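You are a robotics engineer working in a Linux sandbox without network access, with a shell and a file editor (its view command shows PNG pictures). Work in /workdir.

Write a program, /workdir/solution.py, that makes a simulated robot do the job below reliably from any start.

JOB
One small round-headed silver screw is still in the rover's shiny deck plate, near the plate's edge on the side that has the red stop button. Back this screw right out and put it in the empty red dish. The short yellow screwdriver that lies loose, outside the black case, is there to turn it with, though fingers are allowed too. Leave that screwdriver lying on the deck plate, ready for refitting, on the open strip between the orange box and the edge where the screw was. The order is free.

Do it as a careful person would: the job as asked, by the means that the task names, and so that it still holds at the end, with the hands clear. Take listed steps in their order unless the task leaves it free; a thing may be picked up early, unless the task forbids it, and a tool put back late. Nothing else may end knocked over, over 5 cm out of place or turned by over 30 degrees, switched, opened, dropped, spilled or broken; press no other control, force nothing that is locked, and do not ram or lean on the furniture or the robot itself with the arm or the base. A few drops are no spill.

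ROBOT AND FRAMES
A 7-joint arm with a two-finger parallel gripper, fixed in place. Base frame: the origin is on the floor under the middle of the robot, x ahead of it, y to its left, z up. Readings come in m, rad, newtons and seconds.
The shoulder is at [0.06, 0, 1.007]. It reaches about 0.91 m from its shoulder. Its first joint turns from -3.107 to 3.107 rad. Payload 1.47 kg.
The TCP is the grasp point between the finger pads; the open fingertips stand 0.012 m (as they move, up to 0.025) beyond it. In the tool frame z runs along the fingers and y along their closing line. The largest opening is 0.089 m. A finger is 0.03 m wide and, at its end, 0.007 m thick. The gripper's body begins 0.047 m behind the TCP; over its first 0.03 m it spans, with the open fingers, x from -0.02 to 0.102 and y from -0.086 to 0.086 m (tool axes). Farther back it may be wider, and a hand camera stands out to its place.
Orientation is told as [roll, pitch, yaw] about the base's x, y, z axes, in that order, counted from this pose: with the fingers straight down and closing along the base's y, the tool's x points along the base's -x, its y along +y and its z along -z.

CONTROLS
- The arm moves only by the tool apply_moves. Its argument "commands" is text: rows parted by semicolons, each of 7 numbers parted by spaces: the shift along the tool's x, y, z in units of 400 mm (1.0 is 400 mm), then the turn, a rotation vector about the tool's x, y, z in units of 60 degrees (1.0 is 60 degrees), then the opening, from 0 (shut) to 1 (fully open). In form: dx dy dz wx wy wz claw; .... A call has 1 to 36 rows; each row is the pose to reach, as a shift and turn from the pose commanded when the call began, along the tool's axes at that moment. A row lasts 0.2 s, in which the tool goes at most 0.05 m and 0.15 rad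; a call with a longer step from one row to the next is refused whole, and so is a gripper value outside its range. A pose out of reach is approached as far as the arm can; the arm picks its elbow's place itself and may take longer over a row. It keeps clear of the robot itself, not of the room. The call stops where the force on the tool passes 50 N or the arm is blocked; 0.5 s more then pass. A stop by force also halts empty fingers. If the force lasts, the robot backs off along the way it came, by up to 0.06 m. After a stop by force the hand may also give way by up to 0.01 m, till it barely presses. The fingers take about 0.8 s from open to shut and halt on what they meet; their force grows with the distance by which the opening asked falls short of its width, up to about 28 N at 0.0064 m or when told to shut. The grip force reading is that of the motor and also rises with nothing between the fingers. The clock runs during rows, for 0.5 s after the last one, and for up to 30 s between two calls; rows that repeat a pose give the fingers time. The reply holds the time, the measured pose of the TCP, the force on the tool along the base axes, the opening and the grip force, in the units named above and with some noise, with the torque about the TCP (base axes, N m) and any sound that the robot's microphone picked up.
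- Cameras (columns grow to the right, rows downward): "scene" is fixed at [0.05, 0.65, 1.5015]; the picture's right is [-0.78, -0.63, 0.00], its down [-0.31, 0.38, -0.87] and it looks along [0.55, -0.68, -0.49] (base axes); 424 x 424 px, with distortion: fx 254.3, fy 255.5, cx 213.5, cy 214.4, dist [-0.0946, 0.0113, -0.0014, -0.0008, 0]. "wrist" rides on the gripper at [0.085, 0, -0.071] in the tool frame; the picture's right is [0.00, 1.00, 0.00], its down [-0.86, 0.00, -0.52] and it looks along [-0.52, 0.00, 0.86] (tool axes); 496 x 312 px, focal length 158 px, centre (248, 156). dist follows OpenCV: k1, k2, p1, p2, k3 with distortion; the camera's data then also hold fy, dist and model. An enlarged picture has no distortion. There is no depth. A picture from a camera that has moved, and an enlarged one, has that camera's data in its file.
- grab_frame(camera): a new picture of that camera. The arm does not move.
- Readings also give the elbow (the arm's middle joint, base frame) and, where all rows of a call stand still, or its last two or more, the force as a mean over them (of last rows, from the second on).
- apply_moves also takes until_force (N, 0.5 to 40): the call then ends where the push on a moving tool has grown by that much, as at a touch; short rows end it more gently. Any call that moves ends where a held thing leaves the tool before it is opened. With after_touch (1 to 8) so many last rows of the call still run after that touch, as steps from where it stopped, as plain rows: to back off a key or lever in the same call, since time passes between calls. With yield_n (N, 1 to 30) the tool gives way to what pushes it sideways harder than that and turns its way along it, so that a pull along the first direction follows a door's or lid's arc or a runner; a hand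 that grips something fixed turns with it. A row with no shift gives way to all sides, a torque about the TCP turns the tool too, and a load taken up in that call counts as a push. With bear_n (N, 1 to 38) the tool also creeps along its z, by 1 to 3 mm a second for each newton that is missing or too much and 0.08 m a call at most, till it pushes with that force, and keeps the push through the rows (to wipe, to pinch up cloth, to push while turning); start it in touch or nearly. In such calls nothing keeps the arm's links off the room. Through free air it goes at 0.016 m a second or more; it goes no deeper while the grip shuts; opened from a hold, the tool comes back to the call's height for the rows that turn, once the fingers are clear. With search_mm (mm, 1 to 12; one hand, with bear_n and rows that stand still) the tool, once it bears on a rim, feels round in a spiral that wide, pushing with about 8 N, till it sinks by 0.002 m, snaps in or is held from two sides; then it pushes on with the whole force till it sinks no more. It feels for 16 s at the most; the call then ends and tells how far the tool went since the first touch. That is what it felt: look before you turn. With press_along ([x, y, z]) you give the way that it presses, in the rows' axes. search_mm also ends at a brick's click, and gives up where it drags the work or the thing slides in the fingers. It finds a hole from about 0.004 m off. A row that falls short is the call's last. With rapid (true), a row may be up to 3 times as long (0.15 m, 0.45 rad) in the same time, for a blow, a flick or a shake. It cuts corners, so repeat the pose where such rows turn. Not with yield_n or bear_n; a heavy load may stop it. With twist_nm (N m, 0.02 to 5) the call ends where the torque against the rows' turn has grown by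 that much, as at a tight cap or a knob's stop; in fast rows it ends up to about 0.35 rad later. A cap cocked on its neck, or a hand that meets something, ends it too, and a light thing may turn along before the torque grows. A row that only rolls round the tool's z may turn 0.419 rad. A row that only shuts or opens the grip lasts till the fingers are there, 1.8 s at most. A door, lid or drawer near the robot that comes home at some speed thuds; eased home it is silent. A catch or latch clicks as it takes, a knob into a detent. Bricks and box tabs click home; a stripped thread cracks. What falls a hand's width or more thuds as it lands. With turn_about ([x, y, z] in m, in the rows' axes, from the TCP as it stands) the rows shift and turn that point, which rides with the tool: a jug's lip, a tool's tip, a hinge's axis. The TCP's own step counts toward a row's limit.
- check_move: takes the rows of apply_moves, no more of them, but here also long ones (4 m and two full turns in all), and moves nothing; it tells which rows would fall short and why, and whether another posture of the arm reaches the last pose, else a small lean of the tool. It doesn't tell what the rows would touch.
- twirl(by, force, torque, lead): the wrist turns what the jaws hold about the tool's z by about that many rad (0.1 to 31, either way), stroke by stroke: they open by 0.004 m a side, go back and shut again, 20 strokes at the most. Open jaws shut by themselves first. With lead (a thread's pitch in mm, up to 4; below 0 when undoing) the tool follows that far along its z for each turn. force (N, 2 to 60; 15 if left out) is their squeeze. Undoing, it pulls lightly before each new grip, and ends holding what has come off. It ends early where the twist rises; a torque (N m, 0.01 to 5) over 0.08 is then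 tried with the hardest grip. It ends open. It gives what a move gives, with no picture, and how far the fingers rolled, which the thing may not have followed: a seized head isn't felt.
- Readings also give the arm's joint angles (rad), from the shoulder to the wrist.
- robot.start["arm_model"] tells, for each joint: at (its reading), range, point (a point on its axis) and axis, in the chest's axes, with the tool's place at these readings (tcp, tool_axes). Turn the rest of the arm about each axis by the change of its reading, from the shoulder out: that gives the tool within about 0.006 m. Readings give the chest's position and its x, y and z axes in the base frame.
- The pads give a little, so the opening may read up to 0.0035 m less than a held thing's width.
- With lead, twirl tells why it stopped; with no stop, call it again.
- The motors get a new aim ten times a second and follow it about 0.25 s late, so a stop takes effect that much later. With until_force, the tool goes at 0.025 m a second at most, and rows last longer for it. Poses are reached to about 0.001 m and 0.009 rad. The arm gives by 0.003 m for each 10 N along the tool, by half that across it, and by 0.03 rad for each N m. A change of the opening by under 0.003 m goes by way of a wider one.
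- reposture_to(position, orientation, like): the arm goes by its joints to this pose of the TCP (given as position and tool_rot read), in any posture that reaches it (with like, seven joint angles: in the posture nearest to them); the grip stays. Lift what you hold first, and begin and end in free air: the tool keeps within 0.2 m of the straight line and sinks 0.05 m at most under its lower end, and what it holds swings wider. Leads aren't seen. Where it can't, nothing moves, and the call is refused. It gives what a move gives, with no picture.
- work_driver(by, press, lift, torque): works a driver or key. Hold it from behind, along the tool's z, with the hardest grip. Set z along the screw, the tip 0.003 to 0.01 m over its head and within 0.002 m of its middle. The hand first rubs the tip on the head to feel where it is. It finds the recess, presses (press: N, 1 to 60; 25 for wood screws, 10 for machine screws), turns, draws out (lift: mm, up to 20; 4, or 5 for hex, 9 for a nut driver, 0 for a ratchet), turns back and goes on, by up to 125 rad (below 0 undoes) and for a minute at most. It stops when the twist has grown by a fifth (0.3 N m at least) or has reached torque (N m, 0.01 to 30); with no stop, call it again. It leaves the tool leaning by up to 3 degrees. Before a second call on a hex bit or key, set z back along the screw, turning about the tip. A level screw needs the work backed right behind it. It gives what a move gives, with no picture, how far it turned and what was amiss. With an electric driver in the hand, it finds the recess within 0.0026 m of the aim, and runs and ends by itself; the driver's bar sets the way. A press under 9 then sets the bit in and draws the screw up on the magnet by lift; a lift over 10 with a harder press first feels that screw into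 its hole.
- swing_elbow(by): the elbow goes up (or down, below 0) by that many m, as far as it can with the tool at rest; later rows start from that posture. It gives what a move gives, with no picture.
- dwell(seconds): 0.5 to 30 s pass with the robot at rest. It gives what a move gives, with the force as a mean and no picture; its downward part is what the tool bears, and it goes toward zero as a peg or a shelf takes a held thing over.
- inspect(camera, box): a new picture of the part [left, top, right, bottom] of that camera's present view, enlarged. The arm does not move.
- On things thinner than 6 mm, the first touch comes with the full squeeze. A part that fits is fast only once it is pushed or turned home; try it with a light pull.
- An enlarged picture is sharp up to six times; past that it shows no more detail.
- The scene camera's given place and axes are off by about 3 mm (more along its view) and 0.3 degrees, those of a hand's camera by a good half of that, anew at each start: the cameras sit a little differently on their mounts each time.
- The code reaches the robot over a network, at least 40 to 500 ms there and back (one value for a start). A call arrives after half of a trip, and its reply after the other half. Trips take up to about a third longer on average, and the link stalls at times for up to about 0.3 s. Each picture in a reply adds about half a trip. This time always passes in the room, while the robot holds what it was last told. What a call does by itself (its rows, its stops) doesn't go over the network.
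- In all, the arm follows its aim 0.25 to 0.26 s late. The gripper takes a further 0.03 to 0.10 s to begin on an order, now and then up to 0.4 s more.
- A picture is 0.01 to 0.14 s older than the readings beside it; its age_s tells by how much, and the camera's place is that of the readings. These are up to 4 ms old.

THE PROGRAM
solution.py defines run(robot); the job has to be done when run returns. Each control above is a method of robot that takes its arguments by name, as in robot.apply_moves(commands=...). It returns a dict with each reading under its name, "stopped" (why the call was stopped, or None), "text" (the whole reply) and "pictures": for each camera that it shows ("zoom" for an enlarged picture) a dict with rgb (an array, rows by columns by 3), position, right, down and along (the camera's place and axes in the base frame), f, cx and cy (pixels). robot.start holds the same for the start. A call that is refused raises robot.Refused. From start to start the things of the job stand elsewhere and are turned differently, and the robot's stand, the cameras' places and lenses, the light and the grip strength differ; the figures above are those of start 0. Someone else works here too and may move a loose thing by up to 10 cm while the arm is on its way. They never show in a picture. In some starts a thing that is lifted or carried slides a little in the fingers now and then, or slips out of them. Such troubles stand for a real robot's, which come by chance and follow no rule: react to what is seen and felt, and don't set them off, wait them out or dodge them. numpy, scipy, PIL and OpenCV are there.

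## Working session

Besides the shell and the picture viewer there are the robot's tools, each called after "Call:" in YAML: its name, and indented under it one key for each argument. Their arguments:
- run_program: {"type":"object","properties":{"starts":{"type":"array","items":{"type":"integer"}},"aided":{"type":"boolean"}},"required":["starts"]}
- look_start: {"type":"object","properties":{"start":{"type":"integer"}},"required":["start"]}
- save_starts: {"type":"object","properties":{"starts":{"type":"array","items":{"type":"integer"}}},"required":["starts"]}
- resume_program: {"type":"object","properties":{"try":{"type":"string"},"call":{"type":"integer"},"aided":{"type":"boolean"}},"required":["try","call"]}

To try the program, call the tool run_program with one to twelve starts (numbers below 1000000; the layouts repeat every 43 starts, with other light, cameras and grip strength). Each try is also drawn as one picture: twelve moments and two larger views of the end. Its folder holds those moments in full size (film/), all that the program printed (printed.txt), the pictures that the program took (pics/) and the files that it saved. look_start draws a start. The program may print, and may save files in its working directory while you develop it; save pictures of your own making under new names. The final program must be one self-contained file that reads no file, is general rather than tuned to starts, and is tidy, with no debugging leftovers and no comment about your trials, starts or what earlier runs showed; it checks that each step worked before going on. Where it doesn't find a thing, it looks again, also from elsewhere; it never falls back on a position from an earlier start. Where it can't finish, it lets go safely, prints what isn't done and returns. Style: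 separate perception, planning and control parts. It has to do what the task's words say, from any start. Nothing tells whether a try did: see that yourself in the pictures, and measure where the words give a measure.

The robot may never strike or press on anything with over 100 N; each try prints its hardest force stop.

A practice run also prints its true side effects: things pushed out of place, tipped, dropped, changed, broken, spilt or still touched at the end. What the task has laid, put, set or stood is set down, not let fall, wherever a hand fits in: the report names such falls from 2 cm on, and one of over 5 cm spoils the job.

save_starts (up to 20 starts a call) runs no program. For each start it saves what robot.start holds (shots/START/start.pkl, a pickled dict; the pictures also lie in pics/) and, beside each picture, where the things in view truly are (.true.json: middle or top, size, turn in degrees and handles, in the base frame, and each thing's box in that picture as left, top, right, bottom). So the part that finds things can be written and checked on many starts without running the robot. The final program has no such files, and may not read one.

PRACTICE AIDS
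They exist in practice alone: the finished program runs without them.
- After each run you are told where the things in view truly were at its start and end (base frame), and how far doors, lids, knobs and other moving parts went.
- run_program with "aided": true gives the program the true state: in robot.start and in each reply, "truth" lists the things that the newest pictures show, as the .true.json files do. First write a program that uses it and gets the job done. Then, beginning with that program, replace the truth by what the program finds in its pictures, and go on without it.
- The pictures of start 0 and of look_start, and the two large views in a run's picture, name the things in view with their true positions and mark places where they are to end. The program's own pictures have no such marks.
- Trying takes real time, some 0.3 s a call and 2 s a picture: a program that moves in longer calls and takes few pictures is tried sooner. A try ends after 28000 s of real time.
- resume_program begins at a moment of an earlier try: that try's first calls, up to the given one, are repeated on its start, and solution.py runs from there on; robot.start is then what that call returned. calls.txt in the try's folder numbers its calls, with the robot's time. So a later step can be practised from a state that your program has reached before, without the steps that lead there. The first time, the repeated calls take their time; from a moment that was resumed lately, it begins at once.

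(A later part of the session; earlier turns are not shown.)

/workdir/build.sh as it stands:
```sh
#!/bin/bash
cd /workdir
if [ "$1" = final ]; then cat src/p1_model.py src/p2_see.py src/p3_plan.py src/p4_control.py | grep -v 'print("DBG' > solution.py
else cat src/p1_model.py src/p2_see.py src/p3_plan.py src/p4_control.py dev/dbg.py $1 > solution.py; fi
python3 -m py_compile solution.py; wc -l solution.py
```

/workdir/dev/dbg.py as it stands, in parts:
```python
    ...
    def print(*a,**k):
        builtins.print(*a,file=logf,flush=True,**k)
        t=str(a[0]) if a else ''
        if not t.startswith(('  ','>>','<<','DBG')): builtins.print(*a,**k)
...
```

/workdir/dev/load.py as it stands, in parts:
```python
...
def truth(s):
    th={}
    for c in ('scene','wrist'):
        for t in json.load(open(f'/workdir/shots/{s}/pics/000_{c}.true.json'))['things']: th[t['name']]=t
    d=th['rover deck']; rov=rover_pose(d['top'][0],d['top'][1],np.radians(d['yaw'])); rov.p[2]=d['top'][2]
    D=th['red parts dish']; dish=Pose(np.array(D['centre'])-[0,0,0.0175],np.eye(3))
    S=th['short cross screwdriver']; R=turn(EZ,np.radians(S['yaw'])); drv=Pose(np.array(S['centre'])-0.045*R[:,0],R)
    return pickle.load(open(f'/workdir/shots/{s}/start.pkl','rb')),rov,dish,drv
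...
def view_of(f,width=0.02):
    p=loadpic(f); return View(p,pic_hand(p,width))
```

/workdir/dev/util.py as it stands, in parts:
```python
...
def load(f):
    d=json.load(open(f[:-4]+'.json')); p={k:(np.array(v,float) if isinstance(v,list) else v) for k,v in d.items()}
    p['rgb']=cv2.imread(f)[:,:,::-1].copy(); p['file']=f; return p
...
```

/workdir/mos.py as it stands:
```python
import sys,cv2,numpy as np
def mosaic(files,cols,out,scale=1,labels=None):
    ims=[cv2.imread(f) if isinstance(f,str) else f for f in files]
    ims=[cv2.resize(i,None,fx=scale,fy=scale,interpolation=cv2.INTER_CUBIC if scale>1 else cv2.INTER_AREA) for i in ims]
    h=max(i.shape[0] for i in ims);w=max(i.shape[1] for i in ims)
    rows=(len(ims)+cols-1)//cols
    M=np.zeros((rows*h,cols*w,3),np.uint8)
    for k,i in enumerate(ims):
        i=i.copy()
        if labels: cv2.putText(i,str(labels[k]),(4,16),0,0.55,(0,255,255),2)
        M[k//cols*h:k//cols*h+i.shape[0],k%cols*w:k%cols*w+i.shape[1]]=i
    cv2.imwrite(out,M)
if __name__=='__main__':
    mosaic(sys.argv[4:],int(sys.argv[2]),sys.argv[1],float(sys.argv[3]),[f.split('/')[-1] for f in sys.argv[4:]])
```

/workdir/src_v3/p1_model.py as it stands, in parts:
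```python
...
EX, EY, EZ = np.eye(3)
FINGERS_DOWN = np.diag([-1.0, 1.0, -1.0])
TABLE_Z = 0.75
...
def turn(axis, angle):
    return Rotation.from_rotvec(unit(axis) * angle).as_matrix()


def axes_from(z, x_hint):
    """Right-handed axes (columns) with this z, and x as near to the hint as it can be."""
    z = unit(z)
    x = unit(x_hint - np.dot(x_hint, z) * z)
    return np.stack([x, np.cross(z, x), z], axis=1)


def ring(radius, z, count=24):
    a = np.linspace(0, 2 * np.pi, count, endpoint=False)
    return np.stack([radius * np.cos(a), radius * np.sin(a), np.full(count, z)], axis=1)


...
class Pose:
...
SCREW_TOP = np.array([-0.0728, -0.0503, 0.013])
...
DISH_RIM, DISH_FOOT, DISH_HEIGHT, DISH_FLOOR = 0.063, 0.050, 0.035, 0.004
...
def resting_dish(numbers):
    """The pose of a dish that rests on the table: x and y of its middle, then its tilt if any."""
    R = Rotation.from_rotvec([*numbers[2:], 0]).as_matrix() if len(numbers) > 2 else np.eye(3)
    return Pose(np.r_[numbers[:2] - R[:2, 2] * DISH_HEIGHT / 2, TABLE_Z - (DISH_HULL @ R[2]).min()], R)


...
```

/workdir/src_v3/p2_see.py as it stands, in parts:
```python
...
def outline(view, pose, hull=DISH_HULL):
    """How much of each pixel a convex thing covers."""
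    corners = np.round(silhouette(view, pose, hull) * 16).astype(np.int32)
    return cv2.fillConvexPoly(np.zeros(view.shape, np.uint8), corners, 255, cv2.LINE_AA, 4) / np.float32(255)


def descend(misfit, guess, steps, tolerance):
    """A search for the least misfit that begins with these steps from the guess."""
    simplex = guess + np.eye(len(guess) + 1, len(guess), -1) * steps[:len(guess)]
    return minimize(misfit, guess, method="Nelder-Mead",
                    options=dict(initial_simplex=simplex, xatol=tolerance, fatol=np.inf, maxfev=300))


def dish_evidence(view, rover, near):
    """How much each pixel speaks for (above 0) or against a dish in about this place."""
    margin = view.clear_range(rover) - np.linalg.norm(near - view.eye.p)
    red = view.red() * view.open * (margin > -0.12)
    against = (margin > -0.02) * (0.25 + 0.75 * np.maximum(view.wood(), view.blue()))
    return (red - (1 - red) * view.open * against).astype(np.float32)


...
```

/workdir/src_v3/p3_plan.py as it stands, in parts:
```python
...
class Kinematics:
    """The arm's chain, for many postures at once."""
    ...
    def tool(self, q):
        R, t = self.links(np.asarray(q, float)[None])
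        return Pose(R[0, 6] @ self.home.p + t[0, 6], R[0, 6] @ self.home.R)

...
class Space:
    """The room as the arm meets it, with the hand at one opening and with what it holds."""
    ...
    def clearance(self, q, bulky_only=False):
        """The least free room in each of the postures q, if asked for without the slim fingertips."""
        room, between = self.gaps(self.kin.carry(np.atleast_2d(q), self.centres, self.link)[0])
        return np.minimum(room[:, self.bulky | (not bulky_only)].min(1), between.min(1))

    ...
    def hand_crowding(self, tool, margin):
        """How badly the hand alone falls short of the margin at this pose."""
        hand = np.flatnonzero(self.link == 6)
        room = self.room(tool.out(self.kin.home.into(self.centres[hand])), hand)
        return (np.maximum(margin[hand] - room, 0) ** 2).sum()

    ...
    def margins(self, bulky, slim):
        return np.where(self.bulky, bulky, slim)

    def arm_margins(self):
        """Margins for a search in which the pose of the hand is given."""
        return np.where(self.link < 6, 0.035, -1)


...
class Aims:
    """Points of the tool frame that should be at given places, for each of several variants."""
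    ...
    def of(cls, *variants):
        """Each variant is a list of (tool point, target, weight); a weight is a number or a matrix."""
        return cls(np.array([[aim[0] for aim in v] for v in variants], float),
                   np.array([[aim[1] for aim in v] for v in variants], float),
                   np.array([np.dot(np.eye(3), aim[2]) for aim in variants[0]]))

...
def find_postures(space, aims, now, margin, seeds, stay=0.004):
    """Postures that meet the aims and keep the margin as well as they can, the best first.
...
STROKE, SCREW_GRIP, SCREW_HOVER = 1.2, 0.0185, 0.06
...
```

Call:
resume_program:
  try: "runs/032_start24"
  call: 21
  aided: true

```text
start 24: the program ran to its end; ended at 61 s after 11 calls; force stops 0; side effects: spare dish was pushed out of place; picture: runs/033_start24/film.png
truly, at the start (base frame, m): red parts dish middle [0.582, -0.25, 0.767], turned 28.0 degrees; short cross screwdriver middle [0.452, -0.064, 0.76], turned 50.0 degrees; rover deck top [0.563, -0.38, 1.068], turned -135.0 degrees; helix antenna middle [0.62, -0.364, 1.324], turned -135.0 degrees; red stop button middle [0.48, -0.442, 1.138], slid to 0.0 (shut 0.0, open 0.006)
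truly, at the end (base frame, m): 
truly, parts that move: red stop button slides from 0 (shut) to 6 (open) mm: 0 at the start, 0 to 0 on the way, 0 at the end; rear port wheel turns from 0 (shut) to 360 (open) degrees: -3.2 at the start, -3.2 to -3.2 on the way, -3.2 at the end; battery isolator knob turns from 0 (shut) to 90 (open) degrees: 90 at the start, 90 to 90 on the way, 90 at the end; front port wheel turns from 0 (shut) to 360 (open) degrees: 2.1 at the start, 2.1 to 2.1 on the way, 2.1 at the end; orange box lid turns from 6 (shut) to 118 (open) degrees: 5.8 at the start, 5.8 to 5.8 on the way, 5.8 at the end
dish [(array([-0.03 , -0.228, -0.295]), 180)] 0.0888 [-0.1 -0.1  0.1]
dish [] 0.0449 [-2.25  1.49 16.27]
dish [] 0.0003 [ 0.4 -0.2  0.2]
dish [] 0.0003 [-0.5  0.1  0.7]
```

```bash
cd /workdir && cut -c1-200 runs/033_start24/log.txt | tail -60; ls runs/033_start24/pics; python3 mos.py tmp/m.png 2 1 $(ls runs/033_start24/pics/*wrist.png | tail -4)
```

```text
DBG [np.float64(0.0), np.float64(0.0), np.float64(2e-05), np.float64(2e-05), np.float64(2e-05), np.float64(2e-05), np.float64(2e-05), np.float64(2e-05), np.float64(2e-05), np.float64(2e-05), np.float6
  #1 apply t=41.6 [ 0.4174 -0.0878  0.9303] q [-0.22 -0.52  0.26  2.82 -1.09  0.66  2.58] F [-0.4, -0.7, 0.1] w 0.0888   
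  #2 repos t=45.5 [ 0.451  -0.1731  0.8671] q [-0.66 -0.04  0.27  2.41 -0.11  0.7   1.58] F [1.1, -0.1, 0.6] w 0.0888 dq 0.05  
  #3 repos t=46.7 [ 0.4575 -0.1474  0.8312] q [-0.64  0.07  0.28  2.39 -0.04  0.68  1.51] F [0.6, -0.3, -0.9] w 0.0888 dq 0.08  
DBG [-0.0705 -0.2503 -0.2728] [[ 0.8653  0.4964  0.0697]
 [ 0.4996 -0.8653 -0.04  ]
 [ 0.0405  0.0694 -0.9968]]
  #4 apply t=50.8 [ 0.4575 -0.1483  0.7931] q [-0.63  0.17  0.26  2.41 -0.09  0.57  1.54] F [-0.1, -0.1, 0.1] w 0.0888  stopped in row 14: the force on the tool changed by as much as was ask 
      TRUE red parts  [-0.03  -0.228 -0.295] yaw 163 tilt 180 | short cros [-0.124 -0.314 -0.305] yaw -175 tilt 0 | rover deck [0. 0. 0.] yaw 0 tilt None | computer m [-0.112  0.078 -0.311] yaw -16 ti
  #5 grab_fr
dish [(array([-0.03 , -0.228, -0.295]), 180)] 0.0888 [-0.1 -0.1  0.1]
  #6 apply t=54.2 [-0.0737 -0.2437 -0.2573] q [-0.62  0.14  0.26  2.4  -0.08  0.6   1.54] F [-1.8, 0.6, 22.9] w 0.0449   
      TRUE red parts  [-0.035 -0.206 -0.296] yaw 164 tilt 180
  #7 grab_fr
dish [] 0.0449 [-2.25  1.49 16.27]
  #8 apply t=56.3 [-0.0755 -0.2409 -0.255 ] q [-0.62  0.14  0.26  2.39 -0.08  0.6   1.54] F [0.4, -0.2, 0.2] w 0.0003  stopped in row 1: the held thing left the tool; the commanded pose is  
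  #9 grab_fr
dish [] 0.0003 [ 0.4 -0.2  0.2]
  #10 apply t=60.0 [-0.0746 -0.2484 -0.2133] q [-0.62  0.02  0.27  2.39 -0.01  0.73  1.49] F [-0.5, 0.1, 0.7] w 0.0003   
  #11 grab_fr
dish [] 0.0003 [-0.5  0.1  0.7]
035_wrist.json
035_wrist.png
037_wrist.json
037_wrist.png
040_wrist.json
040_wrist.png
042_wrist.json
042_wrist.png
```

View /workdir/tmp/m.png

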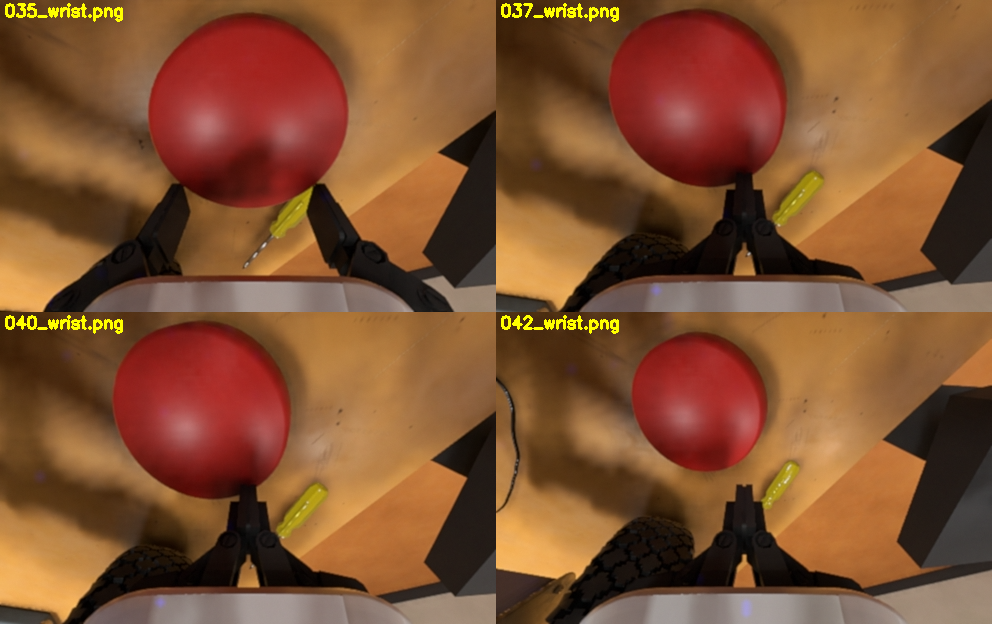

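```bash
cd /workdir && ./build.sh final && cat > tmp/up.py <<'E'
exec(open('/workdir/dev/load.py').read())
def up(n): return resting_dish(n)
def dn(n): return Pose(np.r_[n[:2],TABLE_Z+DISH_HEIGHT],FINGERS_DOWN)
for run in sys.argv[1:]:
    s=int(run.split('start')[1])%43
    st,rov,dish,drv=truth(s)
    out=[]
    for f in sorted(glob.glob(f'runs/{run}/pics/*wrist.png')):
        v=view_of(f,0.01)
        if outline(v,dish).sum()<300: continue
        ev=dish_evidence(v,rov,dish.p)
        r=[]
        for m in (up,dn):
            fit=descend(lambda n:-np.vdot(outline(v,m(n)),ev),dish.p[:2],[0.01,0.01],6e-4); r.append((-fit.fun,np.linalg.norm(fit.x-dish.p[:2])))
        if max(r)[0]<300: continue
        out.append('%s:%d %+.3f (%.0f %.0f)'%(f.split('/')[-1][:3],r[0][0],(r[1][0]-r[0][0])/max(r)[0],r[0][1]*1e3,r[1][1]*1e3))
    print(run,' | '.join(out))
E
OMP_NUM_THREADS=1 timeout 500 python3 tmp/up.py 028_start22 028_start24 028_start20 028_start23 028_start25 028_start21 027_start45 027_start54 026_start44 026_start53 026_start46
```

```text
1882 solution.py
028_start22 073:2957 +0.040 (16 2) | 075:3581 +0.038 (10 5) | 078:4961 +0.059 (11 5) | 080:6711 +0.050 (11 4) | 082:6956 +0.047 (12 3) | 085:5791 +0.063 (12 4) | 087:3944 +0.072 (12 4) | 089:4629 +0.078 (12 4) | 092:6492 +0.103 (12 2) | 094:6518 +0.103 (12 2) | 098:6014 +0.069 (12 2) | 114:2969 +0.084 (17 3) | 118:1964 +0.082 (18 4) | 121:1310 +0.046 (18 4)
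028_start24 000:403 +0.056 (16 1) | 074:5841 +0.081 (14 2) | 077:4365 +0.105 (12 3) | 079:7455 +0.127 (12 2) | 082:7432 +0.129 (12 2) | 084:7482 +0.130 (12 2) | 087:7499 +0.130 (11 2) | 090:7017 +0.129 (9 5) | 099:6092 +0.129 (10 4) | 101:5404 +0.120 (9 5) | 103:7261 +0.050 (15 2) | 108:7475 +0.067 (12 2) | 111:7025 +0.084 (12 2) | 114:7355 +0.052 (15 2) | 117:1895 +0.049 (20 2) | 121:1648 +0.080 (23 2) | 124:1428 +0.115 (25 1) | 128:1551 +0.042 (24 2) | 145:1145 +0.026 (5 5) | 148:1201 +0.028 (5 5) | 152:902 -0.010 (6 5)
028_start20 000:716 +0.006 (9 8) | 073:4940 -0.050 (3 16) | 075:8118 -0.071 (4 20) | 078:8123 -0.071 (4 19) | 080:8890 -0.068 (3 20) | 082:8840 -0.067 (3 20) | 085:7544 -0.107 (4 20) | 093:2798 -0.084 (4 18) | 095:1232 -0.118 (5 10) | 097:2075 -0.100 (7 11) | 102:1561 -0.150 (5 11) | 105:1258 -0.163 (5 9) | 109:582 -0.111 (7 11) | 129:2568 -0.018 (1 4)
028_start23 000:649 +0.006 (5 14) | 074:5227 -0.082 (2 15) | 076:5394 -0.118 (3 24) | 078:11134 -0.157 (0 17) | 081:11124 -0.157 (1 17) | 083:10085 -0.160 (1 17) | 086:10100 -0.156 (1 17) | 088:8955 -0.211 (0 21) | 097:3637 -0.021 (4 24) | 120:4779 +0.014 (6 33) | 125:3393 +0.005 (23 35) | 128:4628 +0.021 (7 32) | 131:5652 -0.096 (2 14) | 134:798 -0.012 (9 27) | 136:3705 -0.046 (4 31) | 140:3672 -0.056 (4 35) | 143:3488 -0.076 (5 36) | 147:3117 -0.200 (6 33) | 159:7782 -0.068 (1 18) | 161:5379 -0.086 (1 21) | 165:5654 -0.091 (1 23) | 169:4921 -0.096 (1 26) | 172:1528 -0.053 (2 33) | 182:1198 -0.034 (2 13) | 192:3177 -0.035 (2 7)
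028_start25 000:649 +0.015 (7 7) | 075:8363 -0.170 (4 6) | 077:10556 -0.195 (4 5) | 080:10550 -0.195 (4 5) | 082:14868 -0.198 (3 8) | 099:14350 -0.027 (4 11) | 101:13504 -0.034 (4 16) | 106:14144 -0.037 (3 18) | 109:13382 -0.037 (2 20) | 113:6687 -0.040 (9 23) | 132:2072 -0.054 (6 11) | 141:4444 -0.078 (3 4)
028_start21 000:694 -0.001 (1 16) | 049:741 -0.002 (4 30) | 051:555 +0.006 (3 32) | 054:6462 -0.058 (3 19) | 058:6928 -0.074 (3 19) | 062:6589 -0.050 (3 19) | 066:2874 -0.059 (2 15) | 069:1519 -0.153 (3 21) | 071:4279 -0.054 (3 20) | 076:4513 -0.073 (3 24) | 079:4655 -0.069 (3 21) | 083:5616 -0.085 (3 18) | 093:2902 -0.047 (3 12) | 102:2824 -0.092 (2 6)
027_start45 017:812 -0.029 (3 19) | 079:1826 -0.085 (7 23) | 081:2159 -0.080 (7 21) | 083:2111 -0.078 (8 22) | 086:2328 -0.079 (8 21) | 088:3471 -0.097 (6 9) | 090:4923 -0.104 (11 9) | 092:5507 -0.081 (13 10) | 095:5361 -0.087 (13 11) | 098:4823 -0.097 (12 9) | 100:3207 -0.087 (6 9) | 102:2231 -0.078 (7 21) | 105:1807 -0.006 (12 27) | 107:3724 -0.078 (21 27) | 109:5278 -0.076 (18 25) | 111:5412 -0.082 (18 24) | 114:4900 -0.099 (17 25) | 116:3765 -0.114 (19 25) | 118:2050 -0.067 (25 41) | 121:1527 -0.051 (27 43) | 123:1542 -0.058 (24 40) | 127:2087 -0.089 (25 43) | 130:2462 -0.083 (23 40) | 132:3622 -0.092 (21 36) | 134:4144 -0.035 (19 41) | 136:4511 -0.059 (17 32) | 138:4203 -0.019 (17 32) | 140:4125 -0.014 (17 32) | 143:4294 -0.051 (18 32) | 145:4306 -0.049 (17 32) | 147:4387 -0.066 (18 40)
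027_start54 022:450 -0.053 (3 18) | 034:1635 -0.037 (3 11) | 093:3048 -0.135 (2 14) | 096:11348 -0.212 (2 16) | 098:14228 -0.237 (2 16) | 100:14320 -0.240 (2 16) | 103:14277 -0.242 (3 16)
026_start44 000:547 -0.015 (7 16) | 072:5308 -0.085 (4 11) | 074:7438 -0.108 (3 15) | 077:9117 -0.122 (3 14) | 079:9009 -0.121 (3 15) | 081:8847 -0.156 (2 17) | 093:2274 -0.214 (4 27) | 132:2705 -0.033 (4 8) | 136:2757 -0.033 (4 7) | 139:1853 -0.001 (4 8)
026_start53 018:768 -0.070 (7 8) | 023:1662 -0.042 (9 9) | 090:3839 -0.076 (1 19) | 092:335 -0.183 (2 15) | 095:302 -0.013 (3 21) | 097:2554 -0.047 (1 19) | 100:1960 -0.107 (2 13) | 122:3751 -0.048 (3 13) | 124:3796 -0.017 (1 15) | 128:3881 -0.005 (2 16) | 131:3743 -0.004 (2 16) | 135:2688 +0.000 (16 31) | 142:1380 -0.045 (7 11) | 145:4085 -0.080 (2 13) | 147:551 -0.162 (4 18) | 179:313 +0.001 (2 11) | 182:332 +0.002 (3 11)
026_start46 018:2221 -0.070 (10 28) | 083:539 -0.030 (5 16) | 086:978 -0.110 (5 18) | 088:2851 -0.083 (1 12) | 090:5693 -0.103 (2 14) | 093:5674 -0.095 (3 15) | 095:4615 -0.088 (1 3) | 098:2338 -0.110 (1 14) | 100:4376 -0.071 (2 5) | 102:5673 -0.033 (2 5) | 104:5691 -0.044 (2 5) | 107:5387 -0.101 (1 11) | 138:3884 -0.082 (1 15) | 141:3825 -0.088 (1 15) | 144:1106 -0.047 (8 25) | 148:443 -0.025 (9 20)
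```

```bash
cd /workdir && head -52 runs/028_start21/calls.txt | tr '\n' ';'; cat tmp/t.py; OMP_NUM_THREADS=1 timeout 300 python3 tmp/t.py 21
```

```text
1 3.2 s apply_moves;2 5.2 s reposture_to;3 6.6 s reposture_to;4 7.7 s dwell;5 7.8 s inspect;6 9.2 s reposture_to;7 10.3 s dwell;8 10.4 s inspect;9 12.4 s reposture_to;10 13.5 s dwell;11 13.6 s inspect;12 17.6 s apply_moves;13 19.4 s apply_moves;14 20.8 s reposture_to;15 21.9 s dwell;16 22.0 s inspect;17 23.5 s reposture_to;18 24.6 s dwell;19 24.7 s inspect;20 26.8 s reposture_to;21 27.9 s dwell;22 28.0 s inspect;23 30.9 s apply_moves;24 32.7 s apply_moves;25 34.3 s reposture_to;26 35.5 s dwell;27 35.6 s inspect;28 37.2 s reposture_to;29 38.3 s dwell;30 38.4 s inspect;31 40.7 s reposture_to;32 41.8 s dwell;33 41.9 s inspect;34 44.9 s apply_moves;35 46.6 s apply_moves;36 48.3 s reposture_to;37 49.4 s dwell;38 49.5 s inspect;39 54.8 s reposture_to;40 56.4 s reposture_to;41 56.5 s grab_frame;42 58.3 s apply_moves;43 58.4 s grab_frame;44 64.1 s reposture_to;45 64.2 s grab_frame;46 65.7 s apply_moves;47 66.9 s apply_moves;48 68.1 s apply_moves;49 68.2 s grab_frame;50 69.3 s apply_moves;51 70.5 s apply_moves;52 70.6 s grab_frame;exec(open('dev/load.py').read())
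def true_dish(s,rov,dish):
    if s in (12,14):
        fs=sorted(glob.glob(f'runs/019_start{s}/pics/*wrist.png'))[1:]
        return see_dish([view_of(f,0.01) for f in (fs[1:4] if s==12 else fs[:3])],rov).pose
    return dish
def pinfo(sp,a,p):
    if p is None: return 'NO PATH'
    w=densely([a,*p]); return 'legs %d len %.1f room %.3f/%.3f'%(len(p),np.abs(np.diff([a,*p],axis=0)).max(1).sum(),sp.clearance(w).min(),sp.clearance(w,True).min())
for s in map(int,sys.argv[1:]):
    st,rov,dish,drv=truth(s); dish=true_dish(s,rov,dish); kin=Kinematics(st); now=np.array(st['joint angles']); t=time.time()
    sp=Space(kin,rov,0.02); S=plan_strokes(sp,now,rov.out(SCREW_TOP)); q=S[0][0]
    print(s,'stroke',len(S),pinfo(sp,now,plan_path(sp,now,q)),'t %.1f'%(time.time()-t)); t=time.time()
    sp=Space(kin,rov,0.018,dish=dish,loose=driver_spheres(drv),held=SCREW_IN_HAND); H=plan_hover(sp,q,600); h=q
    for h in H:
        p=plan_path(sp,q,h); P,fall=plan_lowering(sp,h)
        print('   dish',len(H),h.round(2),pinfo(sp,q,p),'off %.3f fall %.3f'%(np.hypot(*dish.into(P.out(sp.load_middle))[:2]),fall),'pitch %.0f camup %.2f jaw %.2f'%(np.degrees(np.arcsin(-P.R[2,2])),P.R[2,0],P.R[2,1]),'t %.1f'%(time.time()-t))
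        if p: break
    else: print('   DISH FAILED',len(H))
    t=time.time(); sp=Space(kin,rov,PICK_OPENING,dish=dish); A=plan_pick(sp,h,drv)
    if not A: print('   PICK FAILED'); continue
    sp2=Space(kin,rov,PICK_OPENING,dish=dish,loose=driver_spheres(drv))
    b,pose=A[0]; held=pose.relative(drv); print('   pick',len(A),'z in drv',(drv.R.T@pose.R[:,2]).round(2),'x',(drv.R.T@pose.R[:,0])[0].round(1),sp.clearance(posture_near(sp,pose,b),True),pinfo(sp2,h,plan_path(sp2,h,b)),'t %.1f'%(time.time()-t)); t=time.time()
    sp=Space(kin,rov,RELEASE_OPENING,dish=dish,held=driver_spheres(held)); A=plan_laying(sp,b,held)
    if not A: print('   LAY FAILED'); continue
    c,pose=A[0]; print('   lay',len(A),'z',(rov.R.T@pose.R[:,2]).round(2),'handle',rov.into(pose.out(held.p)).round(3),sp.clearance(posture_near(sp,pose,c),True),pinfo(sp,b,plan_path(sp,b,c)),'t %.1f'%(time.time()-t),flush=True)Traceback (most recent call last):
  File "/workdir/tmp/t.py", line 12, in <module>
    sp=Space(kin,rov,0.02); S=plan_strokes(sp,now,rov.out(SCREW_TOP)); q=S[0][0]
                                                                         ~^^^
IndexError: list index out of range
```

View /workdir/runs/028_start21/film.png

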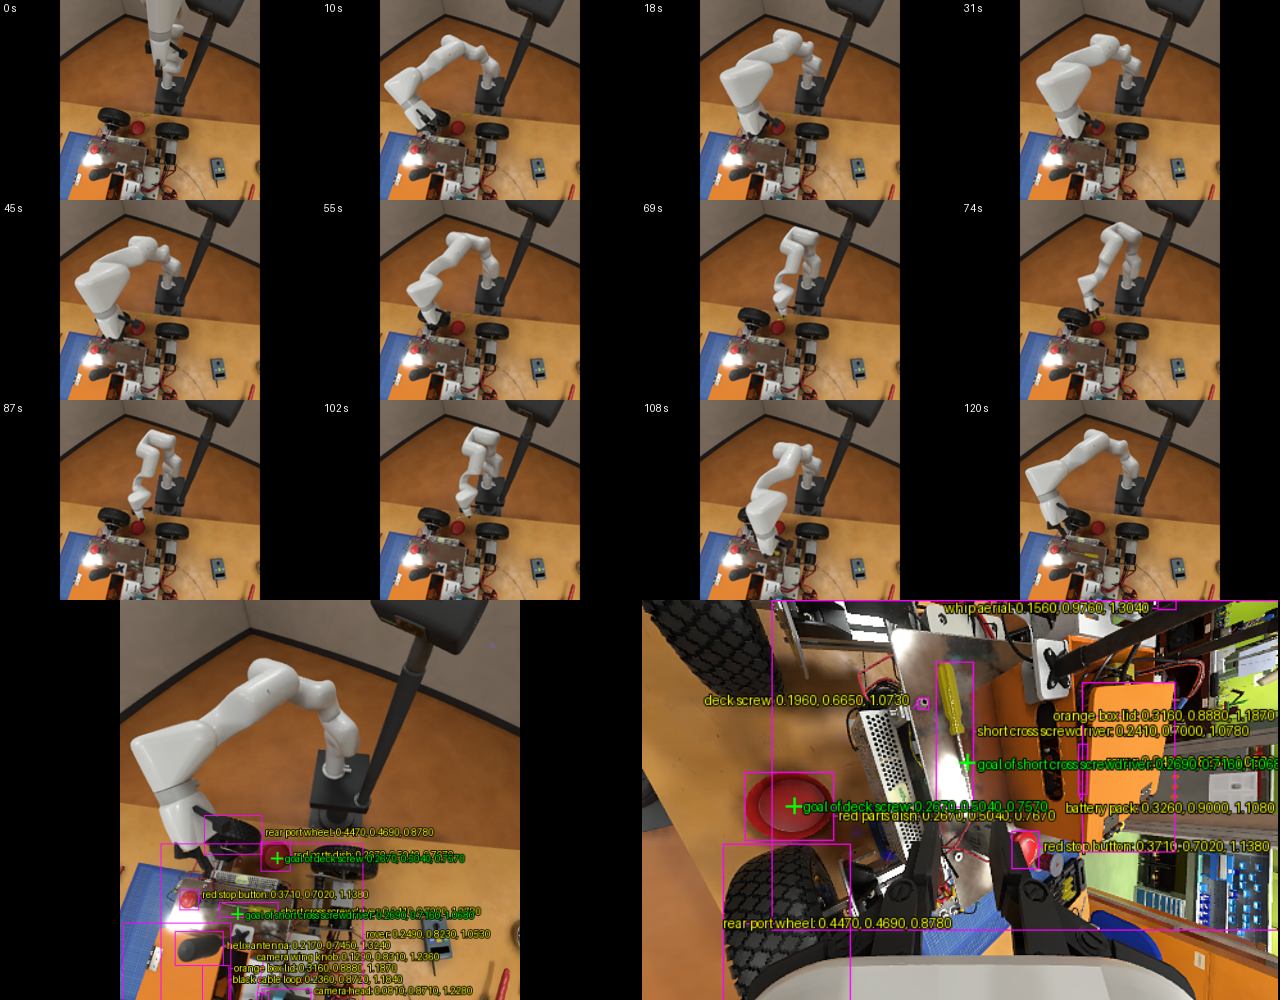

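```bash
cd /workdir && cat > tmp/st.py <<'E'
exec(open('dev/load.py').read())
s=int(sys.argv[1])
st,rov,dish,drv=truth(s); kin=Kinematics(st); now=np.array(st['joint angles'])
space=Space(kin,rov,0.02); top=rov.out(SCREW_TOP)
print(kin.limits.T, np.linalg.norm((top-kin.points[0])[:2]))
up, margin = space.rover.R[:, 2], space.margins(0.025, -1)
def aims(height, *axes):
    return Aims.of(*[[(height * EZ, top, 8.0), ((height - 0.1) * EZ, top + 0.1 * up, 3.0),
                      (height * EZ + 0.1 * EX, top + 0.1 * R[:, 0], 0.5)] for R in axes])
sides = [axes_from(-up, space.rover.R @ side) for side in ring(1, 0, 36)]
crowding = [max(space.hand_crowding(Pose(top + SCREW_GRIP * up, R @ turn(EZ, roll)), margin)
                for roll in np.linspace(-0.5, 0.5, 9) * STROKE) for R in sides]
roomy = np.argsort(crowding)[:10]; print(roomy,np.round(np.array(crowding)[roomy],5))
sweep = np.outer(np.linspace(0.5, -0.5, 13) * STROKE, np.eye(7)[6])
found = find_postures(space, aims(0.03, *[sides[k] for k in roomy]), now, space.arm_margins(), seeds=200)
for f in sorted(found, key=lambda f: f.cost + 4 * crowding[roomy[f.variant]])[:20]:
    T=kin.tool(f.q)
    print(roomy[f.variant],'%.4f'%f.cost,f.q.round(2),'lean %.1f'%np.degrees(np.arccos(-T.R[:,2]@up)),'miss %.4f'%np.linalg.norm(T.out(0.03*EZ)-top),'spare %.2f'%(space.kin.limits[6, 1] - abs(f.q[6]) - STROKE / 2),space.clearance(f.q + sweep, bulky_only=True).min().round(4))
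E
OMP_NUM_THREADS=1 timeout 300 python3 tmp/st.py 21; OMP_NUM_THREADS=1 timeout 300 python3 tmp/st.py 12 | head -8
```

```text
[[-3.0543 -2.0246 -3.0543  0.4    -3.0543 -1.6581 -3.0543]
 [ 3.0543  2.0595  3.0543  3.1591  3.0543  3.1067  3.0543]] 0.6789231664037674
[28 29 27 30 24 26 25 23 22 31] [0.0003 0.0003 0.0003 0.0003 0.0003 0.0003 0.0003 0.0003 0.0004 0.0004]
24 0.0024 [ 1.26  0.8   0.24  0.51 -0.1   1.66 -2.74] lean 9.2 miss 0.0014 spare -0.28 0.0198
25 0.0025 [ 1.2   0.81  0.46  0.51 -0.27  1.66 -2.79] lean 9.2 miss 0.0014 spare -0.34 0.0216
23 0.0024 [ 1.3   0.79  0.12  0.51 -0.    1.65 -2.63] lean 9.2 miss 0.0014 spare -0.18 0.018
30 0.0026 [1.33 0.79 0.02 0.51 0.06 1.65 2.38] lean 9.2 miss 0.0014 spare 0.07 0.0204
26 0.0026 [ 1.14  0.83  0.67  0.51 -0.44  1.68 -2.84] lean 9.3 miss 0.0014 spare -0.39 0.0239
29 0.0026 [1.33 0.79 0.02 0.51 0.07 1.65 2.55] lean 9.2 miss 0.0014 spare -0.10 0.024
22 0.0023 [ 1.3   0.79  0.11  0.51 -0.    1.65 -2.46] lean 9.2 miss 0.0014 spare -0.01 0.0167
31 0.0026 [1.33 0.79 0.02 0.51 0.06 1.65 2.21] lean 9.2 miss 0.0014 spare 0.24 0.0179
[[-3.0543 -2.0246 -3.0543  0.4    -3.0543 -1.6581 -3.0543]
 [ 3.0543  2.0595  3.0543  3.1591  3.0543  3.1067  3.0543]] 0.6525982122736027
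[28 29 27 30 24 26 25 23 22 31] [0.0003 0.0003 0.0003 0.0003 0.0003 0.0003 0.0003 0.0003 0.0004 0.0004]
24 0.0005 [ 0.3   0.72  0.02  0.59  0.04  1.71 -2.3 ] lean 3.9 miss 0.0006 spare 0.16 0.0145
25 0.0005 [ 0.3   0.72  0.03  0.59  0.04  1.71 -2.47] lean 3.9 miss 0.0006 spare -0.01 0.0161
26 0.0005 [ 0.29  0.72  0.04  0.59  0.03  1.71 -2.64] lean 3.9 miss 0.0006 spare -0.18 0.0162
27 0.0005 [ 0.22  0.73  0.24  0.59 -0.12  1.71 -2.73] lean 3.9 miss 0.0006 spare -0.28 0.0161
25 0.0005 [ 0.09  0.77  0.65  0.58 -0.42  1.74 -2.33] lean 4.0 miss 0.0006 spare 0.12 0.0163
```

```bash
cd /workdir && sed -i 's/\[:10\]; print(roomy,np.round(np.array(crowding)\[roomy\],5))/[:22]; print(np.round(np.array(crowding)*1e4,1))/; s/seeds=200/seeds=330/' tmp/st.py && OMP_NUM_THREADS=1 timeout 300 python3 tmp/st.py 21; sed -i 's/\[:20\]:/[:30]:/' tmp/st.py
```

```text
[[-3.0543 -2.0246 -3.0543  0.4    -3.0543 -1.6581 -3.0543]
 [ 3.0543  2.0595  3.0543  3.1591  3.0543  3.1067  3.0543]] 0.6789231664037674
[ 5.2  5.1  8.  14.7 18.  33.6 35.9 37.4 36.2 34.  31.6 33.3 35.6 24.8 15.7  8.1  4.   4.1  4.1  4.1  4.   4.   4.   3.3  2.7  2.8  2.7  2.7  2.7  2.7  2.7  4.   5.1
  5.1  5.2  5.2]
24 0.0024 [ 1.26  0.8   0.24  0.51 -0.1   1.66 -2.74] lean 9.2 miss 0.0014 spare -0.28 0.0198
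25 0.0025 [ 1.2   0.81  0.46  0.51 -0.27  1.66 -2.79] lean 9.2 miss 0.0014 spare -0.34 0.0216
23 0.0024 [ 1.3   0.79  0.12  0.51 -0.    1.65 -2.63] lean 9.2 miss 0.0014 spare -0.18 0.018
16 0.0023 [ 1.31  0.79  0.09  0.52  0.01  1.65 -1.44] lean 9.2 miss 0.0014 spare 1.02 0.0165
17 0.0023 [ 1.3   0.79  0.1   0.52  0.01  1.65 -1.61] lean 9.2 miss 0.0014 spare 0.84 0.0166
18 0.0023 [ 1.3   0.79  0.1   0.52  0.01  1.65 -1.78] lean 9.2 miss 0.0014 spare 0.67 0.0165
19 0.0023 [ 1.3   0.79  0.1   0.52  0.    1.65 -1.95] lean 9.2 miss 0.0014 spare 0.50 0.0166
22 0.0023 [ 1.3   0.79  0.11  0.51 -0.    1.65 -2.46] lean 9.2 miss 0.0014 spare -0.01 0.0167
20 0.0023 [ 1.3   0.79  0.11  0.51  0.    1.65 -2.12] lean 9.2 miss 0.0014 spare 0.33 0.0166
21 0.0023 [ 1.3   0.79  0.11  0.51  0.    1.65 -2.29] lean 9.2 miss 0.0014 spare 0.16 0.0166
19 0.0023 [ 1.19  0.81  0.49  0.51 -0.3   1.67 -1.87] lean 9.2 miss 0.0014 spare 0.58 0.0166
1 0.0024 [1.32 0.79 0.05 0.52 0.05 1.65 1.18] lean 9.2 miss 0.0014 spare 1.27 0.0166
0 0.0024 [1.32 0.79 0.04 0.52 0.05 1.65 1.36] lean 9.2 miss 0.0014 spare 1.10 0.0166
35 0.0025 [1.32 0.79 0.04 0.52 0.05 1.65 1.53] lean 9.2 miss 0.0014 spare 0.93 0.0166
34 0.0025 [1.32 0.79 0.04 0.52 0.05 1.65 1.7 ] lean 9.2 miss 0.0014 spare 0.76 0.0166
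33 0.0025 [1.32 0.79 0.03 0.52 0.06 1.65 1.87] lean 9.2 miss 0.0014 spare 0.59 0.0165
```

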